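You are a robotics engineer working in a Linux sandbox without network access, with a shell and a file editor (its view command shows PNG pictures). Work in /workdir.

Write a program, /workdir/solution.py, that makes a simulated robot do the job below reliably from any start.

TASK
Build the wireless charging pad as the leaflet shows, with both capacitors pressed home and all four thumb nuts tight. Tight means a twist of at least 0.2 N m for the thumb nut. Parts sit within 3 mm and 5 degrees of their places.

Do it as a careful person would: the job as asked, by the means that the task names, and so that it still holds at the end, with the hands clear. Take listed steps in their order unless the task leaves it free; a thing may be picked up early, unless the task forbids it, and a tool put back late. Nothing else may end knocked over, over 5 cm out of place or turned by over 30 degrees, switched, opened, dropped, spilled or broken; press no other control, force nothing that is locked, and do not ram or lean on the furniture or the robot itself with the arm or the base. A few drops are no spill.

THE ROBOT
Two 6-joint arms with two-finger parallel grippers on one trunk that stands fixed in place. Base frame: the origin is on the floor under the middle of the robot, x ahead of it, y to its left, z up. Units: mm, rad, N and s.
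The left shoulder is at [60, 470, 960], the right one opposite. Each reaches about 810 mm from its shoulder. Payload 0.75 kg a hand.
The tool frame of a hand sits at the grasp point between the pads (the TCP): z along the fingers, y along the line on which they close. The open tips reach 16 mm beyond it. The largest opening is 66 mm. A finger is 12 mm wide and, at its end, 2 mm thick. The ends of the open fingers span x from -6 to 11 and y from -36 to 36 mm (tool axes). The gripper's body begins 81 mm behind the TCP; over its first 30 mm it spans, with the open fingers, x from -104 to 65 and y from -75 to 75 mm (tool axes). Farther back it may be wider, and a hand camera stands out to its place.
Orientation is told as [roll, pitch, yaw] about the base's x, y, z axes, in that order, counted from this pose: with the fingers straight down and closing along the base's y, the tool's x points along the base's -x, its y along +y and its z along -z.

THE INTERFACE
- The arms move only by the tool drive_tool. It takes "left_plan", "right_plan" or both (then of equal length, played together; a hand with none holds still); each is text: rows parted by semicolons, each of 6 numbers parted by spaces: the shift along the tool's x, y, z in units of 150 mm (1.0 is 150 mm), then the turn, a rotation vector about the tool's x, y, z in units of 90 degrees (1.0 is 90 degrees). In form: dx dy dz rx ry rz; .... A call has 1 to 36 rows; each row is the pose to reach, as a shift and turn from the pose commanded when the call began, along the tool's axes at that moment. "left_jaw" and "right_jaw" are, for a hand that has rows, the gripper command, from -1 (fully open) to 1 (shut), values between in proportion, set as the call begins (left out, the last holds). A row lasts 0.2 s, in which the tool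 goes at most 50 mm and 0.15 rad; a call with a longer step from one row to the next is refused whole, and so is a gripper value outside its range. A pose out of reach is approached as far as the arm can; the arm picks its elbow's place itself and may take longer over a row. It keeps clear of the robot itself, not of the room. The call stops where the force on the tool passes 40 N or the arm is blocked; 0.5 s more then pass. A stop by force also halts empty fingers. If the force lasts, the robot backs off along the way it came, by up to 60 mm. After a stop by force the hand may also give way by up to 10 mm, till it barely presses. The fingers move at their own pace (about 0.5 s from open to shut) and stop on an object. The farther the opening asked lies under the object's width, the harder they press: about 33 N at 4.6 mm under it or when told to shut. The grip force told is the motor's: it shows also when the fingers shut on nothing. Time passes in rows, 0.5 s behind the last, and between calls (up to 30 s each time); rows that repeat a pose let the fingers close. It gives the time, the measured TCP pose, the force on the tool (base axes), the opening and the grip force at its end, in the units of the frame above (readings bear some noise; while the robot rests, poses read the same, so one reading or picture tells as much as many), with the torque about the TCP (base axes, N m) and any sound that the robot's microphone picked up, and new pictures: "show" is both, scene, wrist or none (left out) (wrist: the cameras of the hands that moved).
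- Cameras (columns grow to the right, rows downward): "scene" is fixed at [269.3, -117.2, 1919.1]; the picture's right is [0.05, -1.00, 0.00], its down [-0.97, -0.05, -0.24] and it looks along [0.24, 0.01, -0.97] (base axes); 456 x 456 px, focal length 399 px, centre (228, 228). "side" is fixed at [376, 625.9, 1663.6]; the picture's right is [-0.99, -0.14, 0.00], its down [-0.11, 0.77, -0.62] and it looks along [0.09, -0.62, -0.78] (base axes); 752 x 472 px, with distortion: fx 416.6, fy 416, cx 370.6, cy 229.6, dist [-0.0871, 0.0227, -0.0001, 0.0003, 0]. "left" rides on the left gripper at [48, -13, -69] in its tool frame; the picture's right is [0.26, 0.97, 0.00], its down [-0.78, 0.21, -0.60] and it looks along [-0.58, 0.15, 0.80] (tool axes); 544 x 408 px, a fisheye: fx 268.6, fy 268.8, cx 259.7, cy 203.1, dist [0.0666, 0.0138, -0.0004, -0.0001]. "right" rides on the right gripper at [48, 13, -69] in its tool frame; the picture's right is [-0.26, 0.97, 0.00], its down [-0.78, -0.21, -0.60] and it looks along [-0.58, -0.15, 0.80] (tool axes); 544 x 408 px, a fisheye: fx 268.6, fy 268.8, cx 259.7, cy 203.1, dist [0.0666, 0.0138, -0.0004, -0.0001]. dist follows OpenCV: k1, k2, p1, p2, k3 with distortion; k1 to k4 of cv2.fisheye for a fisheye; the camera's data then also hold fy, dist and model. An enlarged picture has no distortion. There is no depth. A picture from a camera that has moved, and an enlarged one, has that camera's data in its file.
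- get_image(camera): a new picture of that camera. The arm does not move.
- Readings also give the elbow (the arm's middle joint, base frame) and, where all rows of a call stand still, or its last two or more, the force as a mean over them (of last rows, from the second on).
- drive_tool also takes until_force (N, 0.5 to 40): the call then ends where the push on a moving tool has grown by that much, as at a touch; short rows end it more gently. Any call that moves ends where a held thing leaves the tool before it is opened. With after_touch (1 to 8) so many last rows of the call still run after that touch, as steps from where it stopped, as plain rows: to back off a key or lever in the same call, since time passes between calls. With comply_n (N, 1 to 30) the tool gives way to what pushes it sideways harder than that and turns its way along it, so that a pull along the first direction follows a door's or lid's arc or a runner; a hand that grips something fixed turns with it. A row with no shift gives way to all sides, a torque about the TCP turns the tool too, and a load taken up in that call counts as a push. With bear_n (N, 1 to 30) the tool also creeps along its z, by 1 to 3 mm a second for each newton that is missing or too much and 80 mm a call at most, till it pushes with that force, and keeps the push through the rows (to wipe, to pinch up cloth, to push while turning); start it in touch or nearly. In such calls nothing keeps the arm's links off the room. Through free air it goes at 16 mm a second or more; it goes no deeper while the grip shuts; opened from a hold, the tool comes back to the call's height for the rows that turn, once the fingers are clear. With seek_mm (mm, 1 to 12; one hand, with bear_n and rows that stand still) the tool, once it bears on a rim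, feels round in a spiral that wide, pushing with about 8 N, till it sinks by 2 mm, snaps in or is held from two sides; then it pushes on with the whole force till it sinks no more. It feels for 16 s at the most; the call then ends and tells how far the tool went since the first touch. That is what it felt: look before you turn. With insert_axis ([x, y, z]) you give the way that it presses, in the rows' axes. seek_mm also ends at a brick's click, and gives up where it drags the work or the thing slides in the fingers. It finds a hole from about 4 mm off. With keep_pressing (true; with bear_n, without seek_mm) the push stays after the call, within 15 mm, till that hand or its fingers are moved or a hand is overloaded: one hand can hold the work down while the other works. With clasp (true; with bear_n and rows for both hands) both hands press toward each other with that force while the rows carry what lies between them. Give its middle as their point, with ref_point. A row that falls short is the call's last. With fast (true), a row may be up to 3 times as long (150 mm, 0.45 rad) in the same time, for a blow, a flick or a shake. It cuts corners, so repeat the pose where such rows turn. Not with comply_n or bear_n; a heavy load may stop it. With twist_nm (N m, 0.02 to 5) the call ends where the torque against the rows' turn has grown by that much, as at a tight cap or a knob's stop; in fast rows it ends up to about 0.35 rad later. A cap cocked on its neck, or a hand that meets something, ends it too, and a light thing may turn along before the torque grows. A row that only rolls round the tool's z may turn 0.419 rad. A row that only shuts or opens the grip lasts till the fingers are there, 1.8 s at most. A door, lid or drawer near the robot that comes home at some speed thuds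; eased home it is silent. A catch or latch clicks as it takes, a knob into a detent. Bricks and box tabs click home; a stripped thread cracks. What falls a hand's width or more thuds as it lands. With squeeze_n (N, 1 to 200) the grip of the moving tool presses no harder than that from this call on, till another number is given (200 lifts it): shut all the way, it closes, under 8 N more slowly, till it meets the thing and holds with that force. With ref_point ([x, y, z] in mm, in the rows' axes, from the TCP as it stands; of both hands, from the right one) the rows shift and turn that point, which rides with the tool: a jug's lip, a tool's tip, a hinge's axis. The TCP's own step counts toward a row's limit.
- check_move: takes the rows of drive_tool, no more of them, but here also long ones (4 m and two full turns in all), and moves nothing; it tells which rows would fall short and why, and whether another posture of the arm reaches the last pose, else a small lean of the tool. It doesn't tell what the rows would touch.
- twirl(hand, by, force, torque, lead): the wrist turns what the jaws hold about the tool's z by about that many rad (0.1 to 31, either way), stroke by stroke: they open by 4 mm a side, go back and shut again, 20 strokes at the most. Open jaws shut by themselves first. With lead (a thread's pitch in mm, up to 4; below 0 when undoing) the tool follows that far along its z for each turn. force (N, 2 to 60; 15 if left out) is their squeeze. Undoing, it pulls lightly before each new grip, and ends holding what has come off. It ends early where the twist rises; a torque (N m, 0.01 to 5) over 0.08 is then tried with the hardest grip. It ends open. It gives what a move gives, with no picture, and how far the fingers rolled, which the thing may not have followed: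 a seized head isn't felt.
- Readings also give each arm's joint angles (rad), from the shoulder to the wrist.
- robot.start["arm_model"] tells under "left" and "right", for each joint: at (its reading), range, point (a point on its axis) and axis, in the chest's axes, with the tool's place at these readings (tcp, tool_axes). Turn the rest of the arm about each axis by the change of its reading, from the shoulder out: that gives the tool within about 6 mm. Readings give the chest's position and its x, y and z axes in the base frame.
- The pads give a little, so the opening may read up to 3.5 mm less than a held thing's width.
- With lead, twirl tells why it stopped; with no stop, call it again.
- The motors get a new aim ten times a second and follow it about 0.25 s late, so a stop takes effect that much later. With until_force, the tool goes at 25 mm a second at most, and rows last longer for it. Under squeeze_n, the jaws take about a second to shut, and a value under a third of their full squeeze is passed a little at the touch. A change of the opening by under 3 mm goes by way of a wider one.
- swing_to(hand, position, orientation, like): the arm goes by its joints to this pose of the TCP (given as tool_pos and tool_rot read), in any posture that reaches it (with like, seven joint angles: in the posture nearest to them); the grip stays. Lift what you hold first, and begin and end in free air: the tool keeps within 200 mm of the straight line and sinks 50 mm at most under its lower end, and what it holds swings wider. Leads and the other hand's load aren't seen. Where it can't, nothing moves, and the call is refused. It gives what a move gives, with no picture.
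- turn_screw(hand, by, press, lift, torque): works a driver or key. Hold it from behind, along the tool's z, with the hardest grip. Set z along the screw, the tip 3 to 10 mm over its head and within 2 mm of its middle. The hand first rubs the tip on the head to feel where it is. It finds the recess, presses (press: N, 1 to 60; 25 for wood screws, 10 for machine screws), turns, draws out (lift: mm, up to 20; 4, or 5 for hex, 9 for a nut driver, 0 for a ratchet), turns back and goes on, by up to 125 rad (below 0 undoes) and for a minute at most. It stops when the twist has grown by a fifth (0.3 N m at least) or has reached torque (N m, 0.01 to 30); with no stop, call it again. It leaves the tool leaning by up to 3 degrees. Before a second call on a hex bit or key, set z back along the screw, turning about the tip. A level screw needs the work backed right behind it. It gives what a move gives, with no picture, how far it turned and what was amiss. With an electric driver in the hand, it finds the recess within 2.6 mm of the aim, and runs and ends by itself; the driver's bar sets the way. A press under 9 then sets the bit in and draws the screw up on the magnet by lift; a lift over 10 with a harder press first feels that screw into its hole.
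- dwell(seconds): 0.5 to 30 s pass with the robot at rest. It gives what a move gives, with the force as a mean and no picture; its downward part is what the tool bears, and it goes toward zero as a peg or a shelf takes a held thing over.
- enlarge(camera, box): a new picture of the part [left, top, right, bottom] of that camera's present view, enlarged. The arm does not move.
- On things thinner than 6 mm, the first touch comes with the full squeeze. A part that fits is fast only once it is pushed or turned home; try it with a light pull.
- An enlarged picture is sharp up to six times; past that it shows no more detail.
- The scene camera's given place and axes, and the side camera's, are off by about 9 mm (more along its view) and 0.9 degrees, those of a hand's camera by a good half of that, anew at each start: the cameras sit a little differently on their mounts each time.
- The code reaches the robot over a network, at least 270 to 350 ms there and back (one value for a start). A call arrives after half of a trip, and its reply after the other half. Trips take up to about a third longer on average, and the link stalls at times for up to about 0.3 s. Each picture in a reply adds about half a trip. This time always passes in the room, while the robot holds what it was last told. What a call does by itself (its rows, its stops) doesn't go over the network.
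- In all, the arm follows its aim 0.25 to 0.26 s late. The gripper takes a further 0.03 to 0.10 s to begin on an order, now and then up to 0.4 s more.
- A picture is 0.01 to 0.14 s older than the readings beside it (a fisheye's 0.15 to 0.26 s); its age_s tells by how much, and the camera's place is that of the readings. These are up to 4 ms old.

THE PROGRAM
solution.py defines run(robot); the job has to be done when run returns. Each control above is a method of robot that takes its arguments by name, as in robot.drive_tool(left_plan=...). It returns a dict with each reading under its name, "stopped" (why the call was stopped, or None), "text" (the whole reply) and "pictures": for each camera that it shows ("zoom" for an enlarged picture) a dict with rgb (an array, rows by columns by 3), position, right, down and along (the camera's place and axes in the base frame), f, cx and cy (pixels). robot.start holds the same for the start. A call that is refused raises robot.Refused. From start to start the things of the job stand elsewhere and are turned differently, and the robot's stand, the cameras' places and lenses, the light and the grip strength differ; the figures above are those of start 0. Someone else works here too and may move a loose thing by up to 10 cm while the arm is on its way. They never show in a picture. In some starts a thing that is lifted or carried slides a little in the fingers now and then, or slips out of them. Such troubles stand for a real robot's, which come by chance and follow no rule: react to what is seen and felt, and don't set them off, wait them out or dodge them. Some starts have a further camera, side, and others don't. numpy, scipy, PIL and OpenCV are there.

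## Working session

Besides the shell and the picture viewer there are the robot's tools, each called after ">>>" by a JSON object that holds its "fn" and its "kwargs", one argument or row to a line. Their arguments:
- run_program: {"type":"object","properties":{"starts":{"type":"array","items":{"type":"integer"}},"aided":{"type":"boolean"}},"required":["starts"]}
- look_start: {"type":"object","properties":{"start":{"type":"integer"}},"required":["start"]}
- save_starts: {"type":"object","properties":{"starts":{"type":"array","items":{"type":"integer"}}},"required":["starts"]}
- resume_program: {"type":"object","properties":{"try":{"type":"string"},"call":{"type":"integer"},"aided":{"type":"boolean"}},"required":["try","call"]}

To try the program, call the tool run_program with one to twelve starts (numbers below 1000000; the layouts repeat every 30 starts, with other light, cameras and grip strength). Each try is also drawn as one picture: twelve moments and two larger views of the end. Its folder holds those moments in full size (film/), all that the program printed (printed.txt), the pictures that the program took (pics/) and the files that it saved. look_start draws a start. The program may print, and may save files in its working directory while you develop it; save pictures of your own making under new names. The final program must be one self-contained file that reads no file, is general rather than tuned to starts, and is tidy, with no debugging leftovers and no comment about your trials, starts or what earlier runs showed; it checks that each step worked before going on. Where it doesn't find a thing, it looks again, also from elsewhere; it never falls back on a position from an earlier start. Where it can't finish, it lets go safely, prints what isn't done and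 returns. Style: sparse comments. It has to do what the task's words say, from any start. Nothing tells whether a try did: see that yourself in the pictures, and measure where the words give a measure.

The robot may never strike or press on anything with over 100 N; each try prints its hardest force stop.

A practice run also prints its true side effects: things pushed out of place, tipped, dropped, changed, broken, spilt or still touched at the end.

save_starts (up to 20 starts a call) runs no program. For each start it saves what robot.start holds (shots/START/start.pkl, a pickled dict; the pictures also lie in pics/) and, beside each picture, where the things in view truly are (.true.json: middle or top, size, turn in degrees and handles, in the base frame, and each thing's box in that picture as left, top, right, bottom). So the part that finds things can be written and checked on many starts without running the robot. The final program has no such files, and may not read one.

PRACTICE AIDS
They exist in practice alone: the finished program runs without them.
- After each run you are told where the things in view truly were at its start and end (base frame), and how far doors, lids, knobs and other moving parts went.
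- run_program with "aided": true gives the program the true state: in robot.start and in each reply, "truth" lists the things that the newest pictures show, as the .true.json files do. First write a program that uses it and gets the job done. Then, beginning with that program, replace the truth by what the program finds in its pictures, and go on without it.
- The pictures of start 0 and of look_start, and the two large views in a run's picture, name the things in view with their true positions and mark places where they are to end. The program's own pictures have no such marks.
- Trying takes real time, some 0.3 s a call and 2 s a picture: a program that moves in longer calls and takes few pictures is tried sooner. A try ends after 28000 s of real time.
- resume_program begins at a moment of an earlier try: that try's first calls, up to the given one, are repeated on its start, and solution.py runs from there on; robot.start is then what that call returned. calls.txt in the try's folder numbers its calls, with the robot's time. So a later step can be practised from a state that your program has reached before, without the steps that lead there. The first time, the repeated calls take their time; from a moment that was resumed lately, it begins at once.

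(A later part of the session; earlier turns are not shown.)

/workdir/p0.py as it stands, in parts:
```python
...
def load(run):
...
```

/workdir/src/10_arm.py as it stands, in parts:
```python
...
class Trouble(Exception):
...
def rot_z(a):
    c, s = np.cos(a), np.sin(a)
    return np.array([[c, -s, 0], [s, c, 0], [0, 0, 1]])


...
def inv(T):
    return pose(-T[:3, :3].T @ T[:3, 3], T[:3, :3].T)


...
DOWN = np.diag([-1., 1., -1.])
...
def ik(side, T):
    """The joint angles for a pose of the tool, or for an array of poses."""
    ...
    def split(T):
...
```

>>> {"fn": "run_program", "kwargs": {
  "starts": [3]
}}

```text
start 3: the program ran to its end; ended at 118 s after 66 calls; force stops 0; side effects: none; picture: runs/018_start3/film.png
truly, at the start (base frame, mm): pad base middle [446.0, -54.0, 774.0], turned -93.0 degrees; ferrite bar middle [280.0, 403.0, 746.0], turned -79.0 degrees; ferrite bar middle [394.0, 302.0, 751.0], turned -5.0 degrees; ferrite bar middle [623.0, 181.0, 746.0], turned 0.0 degrees; ferrite bar middle [511.0, 381.0, 746.0], turned 162.0 degrees; ferrite bar middle [280.0, -123.0, 746.0], turned 88.0 degrees; ferrite bar middle [325.0, 251.0, 751.0], turned -153.0 degrees; copper coil middle [481.0, 160.0, 757.0], turned -90.0 degrees; clear cover middle [491.0, -325.0, 770.0], turned -90.0 degrees; spacer middle [441.0, -444.0, 765.0], turned -134.0 degrees; spacer middle [309.0, -261.0, 765.0], turned -72.0 degrees; spacer middle [349.0, -256.0, 765.0], turned 2.0 degrees; spacer middle [564.0, -206.0, 765.0], turned 76.0 degrees; film capacitor middle [346.0, 407.0, 758.0], turned 77.0 degrees; film capacitor middle [653.0, 273.0, 758.0], turned 53.0 degrees; thumb nut middle [265.0, -491.0, 747.0], turned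 -5.0 degrees
truly, at the end (base frame, mm): pad base middle [446.0, -54.0, 774.0], turned -93.0 degrees; ferrite bar middle [280.0, 403.0, 746.0], turned -79.0 degrees; ferrite bar middle [394.0, 302.0, 751.0], turned -5.0 degrees; ferrite bar middle [623.0, 181.0, 746.0], turned 0.0 degrees; ferrite bar middle [511.0, 381.0, 746.0], turned 162.0 degrees; ferrite bar middle [280.0, -123.0, 746.0], turned 88.0 degrees; ferrite bar middle [325.0, 251.0, 751.0], turned -153.0 degrees; copper coil middle [481.0, 160.0, 757.0], turned -90.0 degrees; clear cover middle [491.0, -325.0, 770.0], turned -90.0 degrees; spacer middle [441.0, -444.0, 765.0], turned -134.0 degrees; spacer middle [309.0, -261.0, 765.0], turned -72.0 degrees; spacer middle [349.0, -256.0, 765.0], turned 2.0 degrees; spacer middle [564.0, -206.0, 765.0], turned 76.0 degrees; film capacitor middle [346.0, 407.0, 758.0], turned 77.0 degrees; film capacitor middle [653.0, 273.0, 758.0], turned 53.0 degrees; thumb nut middle [265.0, -491.0, 747.0], turned -5.0 degrees
```

```bash
cd /workdir; cat > t.py <<'E'
exec(open('/workdir/p0.py').read())
for run in sorted(glob.glob('runs/018*')):
    A,out,m=pickle.load(open(f'{run}/exp.pkl','rb')); print(run,Rotation.from_matrix(A[:3,:3]@DOWN).as_euler('xyz')*1000,A[:3,3]); G={}
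    for tag,d,cam,F in out:
        x=ik('left',cam@inv(m))
        if tag=='rest': x0=x; R=rot_z(x[0])
        G.setdefault(tag,[]).append(np.r_[d,(x-x0)*1000,np.array(F)@R])
    for t,X in G.items():
        X=np.array(X); print(t)
        for k,n in enumerate('aim q0 q1 q2 q3 q4 q5 Fr Ft Fz'.split()):
            if np.ptp(X[:,k])>1.5: print('   %3s'%n,' '.join('%5.1f'%v for v in X[:,k]))
E
python3 t.py
```

```text
runs/018_start3 [ -15.06 -130.38 -493.17] [403.59  15.75 876.41]
rest
pitch
   aim   2.0   4.0   6.0   8.0  10.0  12.0  14.0  16.0  18.0  20.0  22.0  24.0  26.0  24.0  22.0  20.0  18.0  16.0  14.0  12.0  10.0   8.0   6.0   4.0   2.0   0.0
    q1   0.2  -0.1   0.2  -0.0  -0.0  -0.1   1.4   1.2   1.6   2.4   2.5   3.1   3.2   4.5   5.2   6.0   6.3   6.4   6.1   6.0   6.1   7.2   7.3   7.8   7.5   7.1
    q2  -0.8  -0.6  -1.5  -1.4  -1.9  -1.7 -21.5 -20.2 -20.6 -21.9 -21.7 -22.9 -22.7 -29.5 -30.8 -32.3 -32.1 -32.0 -27.6 -26.7 -26.2 -19.4 -19.2 -16.3 -15.4 -14.7
    q3   0.4   0.4   0.5   0.5   0.5   0.5  -0.8  -2.1  -2.2  -3.5  -3.5  -3.6  -3.6   0.2   0.3   0.4   0.4   0.5   0.3   0.3   0.4   0.5   0.6   0.3   0.3   0.3
    q4   0.0  -0.2   0.1   0.0   0.2  -0.2  14.6  18.9  18.9  24.5  24.2  24.8  24.5  38.3  38.4  32.8  32.4  32.3  20.8  20.5  20.3   8.8   9.1   5.0   4.8   4.8
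    Fr  -2.4  -1.7  -1.2  -1.0  -0.9  -1.1   2.1  -0.9  -6.2  -5.7  -5.5  -4.6  -4.8 -10.7 -10.0  -2.7  -2.2  -2.2   3.3   2.7   1.9   7.4   6.5   7.9   7.5   7.0
    Fz  -0.7  -0.2  -0.8  -0.2  -0.1   0.2   1.3   0.5   0.4   0.1   0.2   0.2   0.3  -0.1  -0.0   0.9   0.8   0.8   1.3   0.9   0.8   0.5   0.8   0.5   0.5   0.2
radial
   aim   0.4   0.8   1.2   1.6   2.0   2.4   2.8   3.2   3.6   4.0   3.6   3.2   2.8   2.4   2.0   1.6   1.2   0.8   0.4   0.0
    q1   6.8   6.3   5.5   5.7   5.2   5.1   5.1   5.3   5.5   5.9   6.3   6.7   6.6   7.0   6.8   8.2   8.0   7.5   7.5   8.1
    q2 -13.7 -13.1 -11.9 -13.0 -13.0 -13.2 -19.8 -21.0 -30.5 -31.3 -32.1 -32.8 -32.4 -32.2 -30.9 -32.5 -26.0 -21.1 -15.3 -13.6
    q3   0.4   0.4   0.8   0.9  -1.3  -1.4  -1.5  -1.5  -1.9  -2.0  -2.0  -2.1  -2.5  -2.5  -2.6  -1.8  -2.3  -2.5  -2.5  -2.6
    q4   4.5   5.4   8.8   8.8   4.2   4.0   9.0   9.2  14.8  14.7  14.6  14.6   9.9   9.0   8.8   9.8   6.6   4.7   2.3   1.4
    Fr   6.3   2.1  -4.9  -6.0  -1.4  -1.8  -9.5  -8.7 -10.2  -9.8  -8.8  -7.8   2.1   4.5   4.5   4.1   6.5   7.3   7.7   8.8
    Fz   0.1  -0.8  -1.1  -1.4  -0.6  -0.5  -0.9  -0.7  -0.3   0.2   0.0  -0.0   0.9   1.2   1.3   1.1   0.9   0.8   0.1   0.1
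z
   aim  -1.5  -3.0  -4.5  -6.0  -7.5  -9.0 -10.5 -12.0 -13.5 -15.0
    q2  -5.9  -5.2  -0.8   3.9   4.5   5.8   6.3   6.7  10.7  14.4
    q4  -5.1  -7.1 -13.3 -19.0 -19.4 -25.9 -26.3 -29.1 -33.8 -41.1
    Fr   9.6   5.1   7.8   7.8   3.2   5.2   3.2   4.2   1.9   4.0
    Fz  -0.0   0.0   0.1   0.4   0.1   0.9   0.7   1.0   1.5   1.6
same
   aim   0.0   1.0   2.0   3.0   4.0   5.0
    q1   2.9   4.7   4.9   1.5   0.3   0.6
    q2  13.7  13.0  14.0  13.6  18.6  17.7
    q4 -39.6 -38.9 -39.6 -40.1 -42.3 -41.1
    Fr   2.1   0.4   2.3   1.4   2.4   2.3
```

```bash
cd /workdir; ls; wc -l src/*; cat build.sh; cat src/10_arm.py
```

```text
__pycache__
build.sh
c1.py
c2.py
c3.py
c4.py
d1.py
d2.py
d3.py
e1.py
e10.py
e2.py
e3.py
e4.py
e5.py
e6.py
e7.py
e8.py
e9.py
f1.py
f2.py
f3.py
g1.py
g2.py
g3.py
geo.py
h1.py
kin.py
lg.py
m1.py
mont.py
off.py
old
p0.py
p1.py
p2.py
p3.py
pics
pl.py
q1.py
q2.py
q3.py
q4.py
runs
s1.py
s2.py
s3.py
s4.py
shots
sn.py
solution.py
src
start0
t.py
v
x7.py
xlib.py
   349 src/10_arm.py
   286 src/20_sight.py
   140 src/30_parts.py
    62 src/35_relief.py
    87 src/40_find.py
   241 src/45_detect.py
   151 src/50_plan.py
    94 src/55_bench.py
   204 src/60_job.py
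   320 src/70_work.py
    81 src/dev.py
  2015 total
#!/bin/bash
# dev build: build.sh ['extra python line' | file ...]
cd /workdir; cat src/[1-9]*.py src/dev.py > solution.py
for x in "$@"; do if [ -f "$x" ]; then cat "$x"; else echo "$x"; fi >> solution.py; done
python3 -m py_compile solution.py
"""Builds the wireless charging pad. Units: mm, rad, N."""
import copy
import itertools

import cv2
import numpy as np
from scipy import ndimage
from scipy.optimize import least_squares, linear_sum_assignment
from scipy.spatial.transform import Rotation

PI = np.pi
DEG = PI / 180
UP = np.array([0., 0., 1.])
BENCH = 740.


class Trouble(Exception):
    """A step did not work out."""


# ---------------------------------------------------------------- rigid motions

def rot_x(a):
    c, s = np.cos(a), np.sin(a)
    return np.array([[1, 0, 0], [0, c, -s], [0, s, c]])


def rot_y(a):
    c, s = np.cos(a), np.sin(a)
    return np.array([[c, 0, s], [0, 1, 0], [-s, 0, c]])


def rot_z(a):
    c, s = np.cos(a), np.sin(a)
    return np.array([[c, -s, 0], [s, c, 0], [0, 0, 1]])


def rot_exp(v):
    return cv2.Rodrigues(np.array(v, float))[0]


def rot_log(R):
    v = np.array([R[2, 1] - R[1, 2], R[0, 2] - R[2, 0], R[1, 0] - R[0, 1]]) / 2
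    sine, cosine = norm(v), (R[0, 0] + R[1, 1] + R[2, 2] - 1) / 2
    if cosine < -.9:
        return Rotation.from_matrix(R[:3, :3]).as_rotvec()
    return v * (np.arctan2(sine, cosine) / sine if sine > 1e-9 else 1)


def pose(p=(0, 0, 0), R=None):
    T = np.eye(4)
    T[:3, 3] = p
    if R is not None:
        T[:3, :3] = R
    return T


def flat(x, y, z, yaw=0.):
    return pose((x, y, z), rot_z(yaw))


def inv(T):
    return pose(-T[:3, :3].T @ T[:3, 3], T[:3, :3].T)


def apply(T, P):
    return np.asarray(P, float) @ T[:3, :3].T + T[:3, 3]


def shifted(T, d):
    return pose(T[:3, 3] + d, T[:3, :3])


def raised(T, dz):
    return shifted(T, UP * dz)


def nudged(T, step):
    return pose(T[:3, 3] + step[:3], rot_exp(step[3:]) @ T[:3, :3])


def difference(T, start):
    return np.r_[T[:3, 3] - start[:3, 3], rot_log(T @ inv(start))]


def mean_pose(poses):
    return nudged(poses[0], np.mean([difference(T, poses[0]) for T in poses], 0))


def yaw_of(T):
    return np.arctan2(T[1, 0], T[0, 0])


def tilt_of(T):
    return np.arccos(np.clip(T[2, 2], -1, 1))


def wrap(a, period=2 * PI):
    return (a + period / 2) % period - period / 2


def norm(v):
    return float(np.linalg.norm(v))


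def unit(v):
    return v / np.maximum(np.linalg.norm(v, axis=-1, keepdims=True), 1e-9)


def gap(A, B):
    return norm(A[:2, 3] - B[:2, 3])


def alike(A, B, shift, turn):
    miss = difference(A, B)
    return norm(miss[:3]) < shift and norm(miss[3:]) < turn


def about(point, R):
    return pose(point - R @ point, R)


# ---------------------------------------------------------------- arm kinematics

SHOULDER = {'left': np.array([60., 470., 960.]), 'right': np.array([60., -470., 960.])}
UPPER, FORE, HAND = 305.85, 300., 199.7
DOWN = np.diag([-1., 1., -1.])
FLANGE = np.array([[0., 0., 1.], [0., 1., 0.], [-1., 0., 0.]])
STIFFNESS = np.array([30., 100., 82., 11., 30., 10.]) * 1000


def chain(side, q):
    """The tool's pose, and a point on each joint's axis with that axis."""
    A0 = rot_z(q[0])
    A1 = A0 @ rot_y(q[1])
    A2 = A1 @ rot_y(q[2])
    A3 = A2 @ rot_x(q[3])
    A4 = A3 @ rot_y(q[4])
    s = SHOULDER[side]
    e = s + UPPER * A1[:, 0]
    w = e + FORE * A2[:, 0]
    T = pose(w + HAND * A4[:, 0], A4 @ rot_x(q[5]) @ FLANGE)
    return T, np.array([s, s, e, w, w, w]), np.array([UP, A0[:, 1], A0[:, 1], A2[:, 0], A3[:, 1], A4[:, 0]])


def fk(side, q):
    return chain(side, q)[0]


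def jacobian(side, q):
    T, points, axes = chain(side, q)
    return np.vstack([np.cross(axes, T[:3, 3] - points).T, axes.T])


def ik(side, T):
    """The joint angles for a pose of the tool, or for an array of poses."""
    x, y, z = np.moveaxis(T[..., :3, 3] - HAND * T[..., :3, 2] - SHOULDER[side], -1, 0)
    bend = np.arccos(np.clip((x * x + y * y + z * z - UPPER ** 2 - FORE ** 2) / (2 * UPPER * FORE), -1, 1))
    waist = np.arctan2(y, x)
    lift = -np.arctan2(z, np.hypot(x, y)) - np.arctan2(FORE * np.sin(bend), UPPER + FORE * np.cos(bend))
    cw, sw, cp, sp = np.cos(waist), np.sin(waist), np.cos(lift + bend), np.sin(lift + bend)
    forearm = np.stack([cw * cp, sw * cp, -sp, -sw, cw, 0 * cw, cw * sp, sw * sp, cp], -1).reshape(np.shape(x) + (3, 3))
    M = forearm @ T[..., :3, :3] @ FLANGE.T
    return np.stack([waist, lift, bend, np.arctan2(M[..., 1, 0], -M[..., 2, 0]),
                     np.arccos(np.clip(M[..., 0, 0], -1, 1)), np.arctan2(M[..., 0, 1], M[..., 0, 2])], -1)


def tool_at(p, yaw=0., lean=0., cant=0.):
    """Fingers down, turned by yaw; lean swings the tips away from the camera's side, cant along the jaws."""
    return pose(p, rot_z(yaw) @ rot_y(-lean) @ rot_x(cant) @ DOWN)


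def weight_on(side, q):
    """The arm's own weight as each joint bears it, in rough proportion."""
    T, _, axes = chain(side, q)
    hand = axes @ np.cross(T[:3, 2], -UP)
    a, b = np.cos(q[1]), np.cos(q[1] + q[2])
    return np.array([0, .65 * a + .34 * b + .12 * hand[1], b, hand[3], hand[4], 0])


def between(side, A, B):
    """A straight way from A to B on which the wrist rolls within its range."""
    def split(T):
        q = ik(side, T)
        M = rot_z(-q[0]) @ T[:3, :3] @ DOWN
        axis = np.cross(UP, M[:, 2])
        swing = unit(axis) * tilt_of(M)
        roll = yaw_of(rot_exp(-swing) @ M)
        roll += 2 * PI * np.round((-q[5] - roll) / (2 * PI))
        return np.r_[T[:3, 3], swing, q[0], roll]

    a, b = split(A), split(B)

    def at(t):
        v = a + (b - a) * t
        return pose(v[:3], rot_z(v[6]) @ rot_exp(v[3:6]) @ rot_z(v[7]) @ DOWN)

    turn = np.hypot(abs(b[6] + b[7] - a[6] - a[7]), norm(b[3:6] - a[3:6]) + abs(b[6] - a[6]) * max(norm(a[3:6]), norm(b[3:6])))
    return at, norm(b[:3] - a[:3]), turn


def way(side, A, B, step):
    """The poses of the rows from A to B; the last rows are short."""
    at, length, turn = between(side, A, B)
    steps, last = [], 2.5
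    while sum(steps) < max(length, turn * step / .125, 1e-6):
        steps.append(min(last, step))
        last *= 2.2
    if len(steps) > 4:
        steps.append(steps[-1] / 3)
    return [at(t) for t in np.cumsum(steps[::-1]) / sum(steps)]


def within_reach(side, T):
    wrist = T[:3, 3] - HAND * T[:3, 2] - SHOULDER[side]
    return shifted(T, -unit(wrist) * max(norm(wrist) - 594, 0))


class Arm:
    """One soft arm. Its aims are set off by each joint's sag and friction, so that it stops where it is meant to."""

    SAG = np.array([0, 26., 11.9, 7.3, 7.3, 0]) / 1000
    PLAY = np.array([4.2, 13., 8.5, 2.4, 2., 4.8]) / 1000
    STILL = np.array([.5, .6, .8, 1.2, 1.5, 2.]) / 1000

    def __init__(self, robot, side):
        self.robot, self.side = robot, side
        self.offset, self.root = np.zeros(6), np.eye(4)
        self.trim = np.zeros((2, 6))
        self.load, self.gain, self.mounts = 0., np.ones(3), []
        self.note(robot.start)
        self.mount = self.told_mount
        self.aim, self.synced, self.parked = self.read.copy(), False, False

    def note(self, reply):
        side = self.side
        self.reply = reply
        turn = Rotation.from_euler('xyz', reply[side + '_tool_rot']).as_matrix()
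        self.read = pose(reply[side + '_tool_pos'], turn @ DOWN)
        self.width = float(reply[side + '_gripper_width'])
        self.picture = (reply.get('pictures') or {}).get(side)
        if self.picture is not None:
            if len(self.mounts) < 10:
                self.mounts.append(inv(self.read) @ camera_pose(self.picture))
                self.told_mount = mean_pose(self.mounts)
            self.read = camera_pose(self.picture) @ inv(self.told_mount)
        self.q = ik(side, self.read)

    @property
    def tool(self):
        return self.root @ fk(self.side, self.q + self.offset)

    def joints_for(self, T):
        return ik(self.side, inv(self.root) @ T) - self.offset

    def aim_for(self, q, sense=0., push=0.):
        force = -UP * self.load - push
        sag = self.SAG * weight_on(self.side, q) + jacobian(self.side, q)[:3].T @ force / STIFFNESS
        trim = self.trim.mean(0) + sense * (self.trim[0] - self.trim[1]) / 2
        return q - sag + sense * self.PLAY + trim

    def aims_along(self, poses, push=0.):
        sense, turned, aims = np.zeros(6), self.q, []
        for q in self.joints_for(np.array(poses)):
            moved = np.abs(q - turned) > self.STILL
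            sense, turned = np.where(moved, np.sign(q - turned), sense), np.where(moved, q, turned)
            aims.append(fk(self.side, self.aim_for(q, sense, push)))
        self.sense, self.goal = sense, q
        return aims

    def rows_for(self, aims):
        rows = []
        for T in aims:
            D = inv(self.aim) @ T
            rows.append(' '.join('%.6f' % v for v in np.r_[D[:3, 3] / 150, rot_log(D) / (PI / 2)]))
        return '; '.join(rows)

    def learn(self):
        goal = fk(self.side, self.goal)
        miss = np.r_[goal[:3, 3] - self.read[:3, 3], .3 * rot_log(goal @ inv(self.read))]
        short = np.clip(np.linalg.solve(jacobian(self.side, self.q), miss), -.02, .02)
        self.trim += np.array([self.sense > 0, self.sense < 0]) * .45 * short + (self.sense != 0) * .2 * short
        self.trim -= .1 * (self.trim - self.trim.mean(0))

    def sync(self):
        """Makes the commanded pose a known one. Needs free air."""
        T = fk(self.side, self.aim_for(self.q))
        turn = Rotation.from_matrix(T[:3, :3] @ DOWN).as_euler('xyz')
        self.note(self.robot.swing_to(hand=self.side, position=T[:3, 3].tolist(), orientation=turn.tolist()))
        self.aim, self.synced = T, True

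    def drive(self, aims, jaw=None, look=False, **options):
        aims, self.parked = close_steps(self.aim, aims + aims[-1:] * 2 * look), False
        for k in range(0, len(aims), 36):
            rows = aims[k:k + 36]
            call = {self.side + '_plan': self.rows_for(rows), **options}
            if jaw is not None:
                call[self.side + '_jaw'] = float(np.clip(1 - jaw / 33, -1, 1))
            if look and k + 36 >= len(aims):
                call['show'] = 'wrist'
            self.note(self.robot.drive_tool(**call))
            self.aim = rows[-1]
            if self.reply['stopped']:
                self.aim, self.synced = self.read.copy(), False
                raise Trouble('the %s arm was stopped: %s' % (self.side, self.reply['stopped']))

    def follow(self, poses, **options):
        """A move through free air."""
        aims = self.aims_along(poses)
        self.drive(aims + aims[-1:] * (not options.get('look')), **options)
        if self.synced:
            self.learn()

    def move(self, goal, step=30., **options):
        self.follow(way(self.side, self.tool, goal, step), **options)

    def press(self, goal, push=0., step=6., **options):
        """A move that may meet something."""
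        aims = self.aims_along(way(self.side, self.tool, goal, step), push)
        self.drive(aims + aims[-1:], **options)

    def relax(self):
        self.drive([fk(self.side, self.aim_for(self.q))])

    def set_jaws(self, opening, **options):
        self.drive([self.aim] * 4, jaw=opening, **options)

    def settle(self, goal, tolerance, tries):
        for _ in range(tries):
            now = self.tool
            if alike(goal, now, tolerance, .012):
                break
            self.move(pose(goal[:3, 3], now[:3, :3]) if alike(goal, now, np.inf, .007) else goal, 8.)


def close_steps(start, aims):
    """Splits rows that are longer than a row may be."""
    out = []
    for T in aims:
        d, w = T[:3, 3] - start[:3, 3], rot_log(T @ inv(start))
        n = int(max(norm(d) / 49, norm(w) / .147)) + 1
        out += [pose(start[:3, 3] + d * k / n, rot_exp(w * k / n) @ start[:3, :3]) for k in range(1, n)] + [T]
        start = T
    return out


def camera_pose(picture):
    axes = np.array([picture['right'], picture['down'], picture['along']], float).T
    return pose(picture['position'], Rotation.from_matrix(axes).as_matrix())
```

```bash
cd /workdir; cat src/20_sight.py
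```

```text
# ---------------------------------------------------------------- shapes

# Colour as the cameras show it, and how much its brightness varies.
LOOKS = {
    'ground': ((130, 160, 160), .3), 'plate': ((150, 150, 148), .5), 'black': ((35, 35, 35), .4),
    'ferrite': ((85, 83, 83), .35), 'white': ((235, 228, 212), .25), 'steel': ((165, 168, 165), .6),
    'gold': ((170, 120, 25), .4), 'red': ((185, 50, 45), .3), 'beige': ((222, 208, 155), .25),
    'copper': ((170, 90, 50), .3), 'hole': ((65, 62, 55), .4), 'eyelet': ((125, 122, 110), .3),
    'finger': ((48, 48, 47), .4), 'tint': ((105, 145, 150), .1), 'tray': ((125, 148, 180), .3),
    'mat': ((122, 160, 142), .2), 'pink': ((220, 168, 172), .3), 'floor': ((205, 190, 165), .7),
    'unknown': ((1, 1, 1), 99.)}
LOOK_INDEX = {name: k for k, name in enumerate(LOOKS)}
OPPONENT = np.array([[1 / 3, 1 / 3, 1 / 3], [1, -1, 0], [0, -1, 1]], np.float32)
LOOK_TONE = np.log(np.array([v[0] for v in LOOKS.values()]) + 12.) @ OPPONENT.T
LOOK_SPREAD = np.array([v[1] for v in LOOKS.values()])


def block(look, x, y, z, top=None):
    """A box between the given bounds; top gives other bounds in x and y for its upper face."""
    def ring(x, y, z):
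        return [[x[0], y[0], z], [x[1], y[0], z], [x[1], y[1], z], [x[0], y[1], z]]
    return look, np.array([ring(x, y, z[0]), ring(*(top or (x, y)), z[1])], float)


def rod(look, x, y, *levels, sides=20):
    """A round, convex solid through the given (radius, height) levels."""
    a = (np.arange(sides) + .5) * 2 * PI / sides
    grow = 2 / (1 + np.cos(PI / sides))
    return look, np.array([np.c_[x + grow * r * np.cos(a), y + grow * r * np.sin(a), np.full(sides, z)] for r, z in levels])


def disc(look, x, y, radius, z, sides=16):
    return rod(look, x, y, (radius, z - .01), (radius, z + .01), sides=sides)


def placed(T, solids):
    return [(look, apply(T, rings)) for look, rings in solids]


class Shape:
    """Convex solids, each a stack of rings, with sample points along their edges."""

    def __init__(self, solids, spacing=2.):
        self.solids = solids
        self.corners = np.vstack([rings.reshape(-1, 3) for _, rings in solids])
        self.radius = np.linalg.norm(self.corners, axis=1).max()
        self.planes, self.balls, edges, first = [], [], [], 0
        for index, (_, rings) in enumerate(solids):
            k, n = rings.shape[:2]
            after, middle = np.roll(rings, -1, 1), rings.mean((0, 1))
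            sides = np.cross(after[1:] - rings[:-1], rings[1:] - after[:-1]).reshape(-1, 3)
            ends = np.cross(rings - middle, after - middle).sum(1)[[0, -1]]
            on = np.vstack([(rings[:-1] + after[1:]).reshape(-1, 3) / 2, rings[[0, -1]].mean(1)])
            normals = unit(np.vstack([sides, ends]))
            normals *= np.sign(((on - middle) * normals).sum(1))[:, None]
            self.planes.append((normals, (normals * on).sum(1)))
            self.balls.append(np.r_[middle, np.linalg.norm(rings - middle, axis=2).max()])
            corner = first + np.arange(k * n).reshape(k, n)
            face = np.vstack([np.full(n, (k - 1) * n), np.arange((k - 1) * n).reshape(k - 1, n), np.full(n, (k - 1) * n + 1)])
            a, b = np.r_[corner.ravel(), corner[:-1].ravel()], np.r_[np.roll(corner, -1, 1).ravel(), corner[1:].ravel()]
            left, right = np.r_[face[:-1].ravel(), face[1:-1].ravel()], np.r_[face[1:].ravel(), np.roll(face[1:-1], 1, 1).ravel()]
            edges.append(np.c_[a, b, np.full(len(a), index), normals[left], normals[right]])
            first += k * n
        edges, self.balls = np.vstack(edges), np.array(self.balls)
        self.looks = np.array([LOOK_INDEX[look] for look, _ in solids])
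        ends = edges[:, :2].astype(int)
        length = np.linalg.norm(np.diff(self.corners[ends], axis=1)[:, 0], axis=1)
        count = np.where(length > .3, np.ceil(length / spacing / np.maximum(1, length / 60)), 0).astype(int)
        which = np.repeat(np.arange(len(edges)), count)
        self.ends, self.share = ends[which], np.concatenate([(np.arange(c) + .5) / c for c in count if c])[:, None]
        a, b = self.corners[self.ends[:, 0]], self.corners[self.ends[:, 1]]
        self.points, self.tangents = a + (b - a) * self.share, unit(b - a)
        self.owner, self.faces = edges[which, 2].astype(int), edges[which, 3:].reshape(-1, 2, 3)

    def hit(self, eye, rays, depth):
        """Yields, solid by solid, the rays that meet it sooner than their depth says, with its normals there. Updates the depths."""
        to = self.balls[:, :3] - eye
        near = to @ rays.T > np.sqrt(np.maximum((to ** 2).sum(1) - self.balls[:, 3] ** 2, 0))[:, None]
        near[(to ** 2).sum(1) < self.balls[:, 3] ** 2] = True
        for index in np.flatnonzero(near.any(1)):
            normals, offsets = self.planes[index]
            some = np.flatnonzero(near[index])
            slope = normals @ rays[some].T + 1e-12
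            t = (offsets - normals @ eye)[:, None] / slope
            entries = np.where(slope < 0, t, -np.inf)
            entry = entries.max(0)
            good = (entry < np.where(slope < 0, np.inf, t).min(0)) & (entry > 0) & (entry < depth[some])
            if good.any():
                depth[some[good]] = entry[good]
                yield index, some[good], normals[entries[:, good].argmax(0)]


# ---------------------------------------------------------------- pictures

def tone(rgb):
    """Brightness, red less green and blue less green, as logarithms."""
    return np.log(rgb + np.float32(12)) @ OPPONENT.T


class View:
    """A picture, the camera's pose, and the shapes (with their poses) that may hide things in it."""

    def __init__(self, picture, camera, others=(), gain=(1., 1., 1.)):
        self.rgb = cv2.GaussianBlur(np.ascontiguousarray(picture['rgb'], np.uint8), (0, 0), .6)
        self.camera, self.others, self.gain = camera, list(others), np.float32(gain)
        self.focal = np.array([picture['f'], picture.get('fy', picture['f'])], float)
        self.centre = np.array([picture['cx'], picture['cy']], float)
        self.fisheye = picture.get('model') == 'fisheye'
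        self.dist = np.r_[np.array(picture['dist'] if self.fisheye else [0.])[::-1], 1.]
        self.size = np.array(self.rgb.shape[1::-1])

    def among(self, shapes):
        view = copy.copy(self)
        view.others = self.others + list(shapes)
        return view

    @property
    def eye(self):
        return self.camera[:3, 3]

    def project(self, points):
        P = (points - self.eye) @ self.camera[:3, :3]
        r = np.hypot(P[..., 0], P[..., 1]) + 1e-9
        angle = np.minimum(np.arctan2(r, P[..., 2]), 1.5)
        out = angle * np.polyval(self.dist, angle ** 2) if self.fisheye else np.tan(angle)
        return P[..., :2] * (out / r)[..., None] * self.focal + self.centre

    def rays(self, pixels):
        p = (np.asarray(pixels, float) - self.centre) / self.focal
        r = np.hypot(p[..., 0], p[..., 1]) + 1e-9
        angles = np.linspace(0, 1.5, 400)
        angle = np.interp(r, angles * np.polyval(self.dist, angles ** 2), angles) if self.fisheye else np.arctan(r)
        return np.concatenate([p * (np.sin(angle) / r)[..., None], np.cos(angle)[..., None]], -1) @ self.camera[:3, :3].T

    def inside(self, pixels, margin=3):
        return ((pixels > margin) & (pixels < self.size - 1 - margin)).all(-1) & (np.linalg.norm((pixels - self.centre) / self.focal, axis=-1) < 1.12)

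    def sample(self, pixels):
        return cv2.remap(self.rgb, pixels.astype(np.float32), None, cv2.INTER_LINEAR, borderMode=cv2.BORDER_REPLICATE) * self.gain

    def colours(self, points, slack=6.):
        """The colours at a grid of points, and which of these are in the picture with nothing known before them."""
        pixels = self.project(points)
        low, high = (np.clip(v(pixels, (0, 1)), 0, self.size) for v in (np.min, np.max))
        step = 4. if (high - low).max() > 200 else 2.
        coarse = np.dstack(np.meshgrid(*(np.arange(a - step, b + 2 * step, step) for a, b in zip(low, high))))
        depth = np.minimum(self.cast(self.rays(coarse).reshape(-1, 3), self.others)[2], 9999).reshape(coarse.shape[:2])
        depth = cv2.remap(cv2.erode(np.float32(depth), np.ones((3, 3))), np.float32((pixels - low) / step + 1), None, cv2.INTER_NEAREST)
        return self.sample(pixels), self.inside(pixels) & (depth > np.linalg.norm(points - self.eye, axis=-1) - slack)

    def cast(self, rays, shapes):
        """For each ray: which of the shapes it meets first, the solid, the distance, its look and how far that faces up."""
        n = len(rays)
        which, solid, depth = np.full(n, -1), np.full(n, -1), np.full(n, np.inf)
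        look, facing = np.full(n, LOOK_INDEX['ground']), np.ones(n)
        middle = unit(rays.sum(0))
        cone = np.arccos(min((rays @ middle).min(initial=1), 1))
        for k, (shape, T) in enumerate(shapes):
            to = T[:3, 3] - self.eye
            if norm(to) > shape.radius and np.arccos(min(unit(to) @ middle, 1)) > cone + np.arcsin(shape.radius / norm(to)):
                continue
            for index, some, normals in shape.hit(apply(inv(T), self.eye), rays @ T[:3, :3], depth):
                which[some], solid[some], look[some], facing[some] = k, index, shape.looks[index], normals @ T[2, :3]
        return which, solid, depth, look, facing


class Outline:
    """The edges of a shape that a view should show, and the change of colour across each. Doubtful ones,
    between things of like colour, may go from light to dark either way."""

    def __init__(self, view, shape, T, limit=700, doubtful=False):
        self.view, self.shape = view, shape
        sight = unit(shape.points - apply(inv(T), view.eye))
        front = np.einsum('nfk,nk->nf', shape.faces, sight) < 0
        crease = front.all(1) & ((shape.faces[:, 0] * shape.faces[:, 1]).sum(1) < .8)
        across = np.cross(shape.tangents, sight)
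        some = np.flatnonzero((crease | (front[:, 0] != front[:, 1])) & (np.linalg.norm(across, axis=1) > .15))
        some = some[view.inside(view.project(apply(T, shape.points[some])))]
        points, across = apply(T, shape.points[some]), unit(across[some]) @ T[:3, :3].T
        distance = np.linalg.norm(points - view.eye, axis=1)
        offsets = np.array([-1, 1, -3, 3])[:, None, None] * across * (distance[:, None] * .8 / view.focal[0])
        rays = unit(points + offsets - view.eye).reshape(-1, 3)
        which, solid, depth, look, facing = (v.reshape(4, -1) for v in view.cast(rays, [(shape, T)] + view.others))
        seen = ((which[:2] == 0) & (solid[:2] == shape.owner[some])).any(0) & (depth[:2] > distance * .93).all(0)
        seen &= ~((which > 0) & (depth < distance * .97)).any(0)
        change = LOOK_TONE[look[1]] - LOOK_TONE[look[0]]
        change[:, 0] += .35 * (np.maximum(facing[1], 0) - np.maximum(facing[0], 0))
        spread = np.where(look[0] == look[1], .22, np.hypot(LOOK_SPREAD[look[0]], LOOK_SPREAD[look[1]]))
        spread = np.c_[spread, np.full((len(some), 2), .09)]
        sure = np.linalg.norm(change / spread, axis=1) > 1.2
        plain = np.where(look[0] == look[1], sure & (LOOK_TONE[look[0], 0] > 4.3), sure | doubtful)
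        keep = np.flatnonzero(seen & plain & (spread[:, 0] < 9))
        keep = keep[np.unique(np.linspace(0, len(keep) - 1, min(len(keep), limit)).astype(int))] if len(keep) else keep
        self.index, self.change, self.spread, self.sure = some[keep], change[keep], spread[keep], sure[keep]
        self.points, self.across = shape.points[self.index], across[keep] @ T[:3, :3]
        self.tangents, self.distance = shape.tangents[self.index], distance[keep]

    def __len__(self):
        return len(self.index)

    def agreement(self, found):
        wanted = self.change / self.spread
        size = np.linalg.norm(wanted, axis=1) + 1e-6
        match = (found / self.spread * wanted).sum(-1) / size
        sure = np.clip(match / (.5 * size), 0, 1) * (match / (np.linalg.norm(found / self.spread, axis=-1) + 1e-6)) ** 2
        if self.sure.all():
            return sure
        off_colour = ((found - self.change)[..., 1:] ** 2).sum(-1)
        return np.where(self.sure, sure, .7 * np.minimum(np.abs(found[..., 0]) / .15, 1) * np.exp(-off_colour / .012))

    def scores(self, poses, width=2.):
        """A quick, rough measure of how well each of many poses suits the picture."""
        view, poses = self.view, np.array(poses)
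        span = self.across * (self.distance * width / view.focal[0])[:, None]
        tones = []
        for side in (-1, 1):
            points = (self.points + side * span) @ poses[:, :3, :3].transpose(0, 2, 1) + poses[:, None, :3, 3]
            tones.append(tone(view.sample(view.project(points))))
        return self.agreement(tones[1] - tones[0]).mean(1)

    def search(self, T, reach):
        """Looks across each edge for the step in colour that suits it best."""
        view, points = self.view, apply(T, self.points)
        pixels = view.project(points)
        along = unit(view.project(points + .1 * self.tangents @ T[:3, :3].T) - pixels)
        normal = along[:, ::-1] * (1, -1)
        normal *= np.sign(((view.project(points + .1 * self.across @ T[:3, :3].T) - pixels) * normal).sum(1))[:, None]
        steps = np.arange(-np.ceil(reach) - 2.5, np.ceil(reach) + 2.6, .5)
        line = pixels[:, None] + steps[:, None] * normal[:, None]
        colour = sum(view.sample(line + k * along[:, None]) for k in (-1, 0, 1)) / 3
        slope = np.linalg.norm(colour[:, 2:] - colour[:, :-2], axis=2)
        before, here, after = slope[:, 2:-4], slope[:, 3:-3], slope[:, 4:-2]
        tones = tone(colour)
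        merit = self.agreement((tones[:, 7:-1] - tones[:, 1:-7]).transpose(1, 0, 2)).T
        merit *= (here >= before) & (here > after) & (here > 3)
        best = (merit * (1 + .2 * here / (here.max(1, keepdims=True) + 1)) / (1 + (steps[4:-4] / reach) ** 2)).argmax(1)
        pick = np.arange(len(best)), best
        fine = .25 * (after - before)[pick] / np.maximum((2 * here - before - after)[pick], 1e-6)
        self.normal, self.merit = normal, np.where(merit[pick] > .2, merit[pick], 0)
        self.found = pixels + normal * (steps[4:-4][best] + np.clip(fine, -.25, .25))[:, None]

    def errors(self, T):
        """Each edge's distance from what was found, and its slope by a shift and a turn of the shape."""
        points = apply(T, self.points)
        pixels = self.view.project(points + .05 * np.vstack([np.zeros(3), np.eye(3)])[:, None])
        slope = ((pixels[1:] - pixels[0]) * self.normal).sum(2).T / .05
        return ((self.found - pixels[0]) * self.normal).sum(1), np.c_[slope, np.cross(points - T[:3, 3], slope)]


def grid(*axes):
    return np.array(list(itertools.product(*axes)), float)


def steps_to(limit, step):
    return np.arange(-(limit // step), limit // step + 1) * step


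def belief(*spreads):
    """The weight of a guess at a pose that is good to the given shifts and turns."""
    return np.diag(1 / np.array(spreads, float) ** 2)


class Fit:
    """A shape's pose that suits the edges in some views; support is the share of them that was found."""

    def __init__(self, views, shape, guess, prior, reach=8., start=None, doubtful=False):
        T = guess if start is None else start
        self.pose, self.support, self.count, self.weight, self.outlines = T, 0., 0, prior, []
        for reaches in ([reach, reach * .7, reach * .45], [3., 2., 2.]):
            outlines = [o for o in (Outline(view, shape, T, doubtful=doubtful) for view in views) if len(o)]
            if sum(map(len, outlines)) < 8:
                return
            for width in np.maximum(reaches, 2.):
                for outline in outlines:
                    outline.search(T, width)
                merit = np.concatenate([o.merit for o in outlines])
                for _ in range(3):
                    error, slope = (np.concatenate(v) for v in zip(*(o.errors(T) for o in outlines)))
                    trust = merit / (1 + (error / (.3 * width)) ** 2) ** 2
                    trust /= (1 + len(error) / 100) * (width / 4) ** 2
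                    weight = slope.T @ (slope * trust[:, None]) + prior
                    T = nudged(T, np.linalg.solve(weight, slope.T @ (trust * error) - prior @ difference(T, guess)))
        self.pose, self.weight, self.outlines, self.count = T, weight, outlines, len(error)
        self.support = float(np.mean((merit > 0) * np.exp(-(error / 1.2) ** 2)))
```

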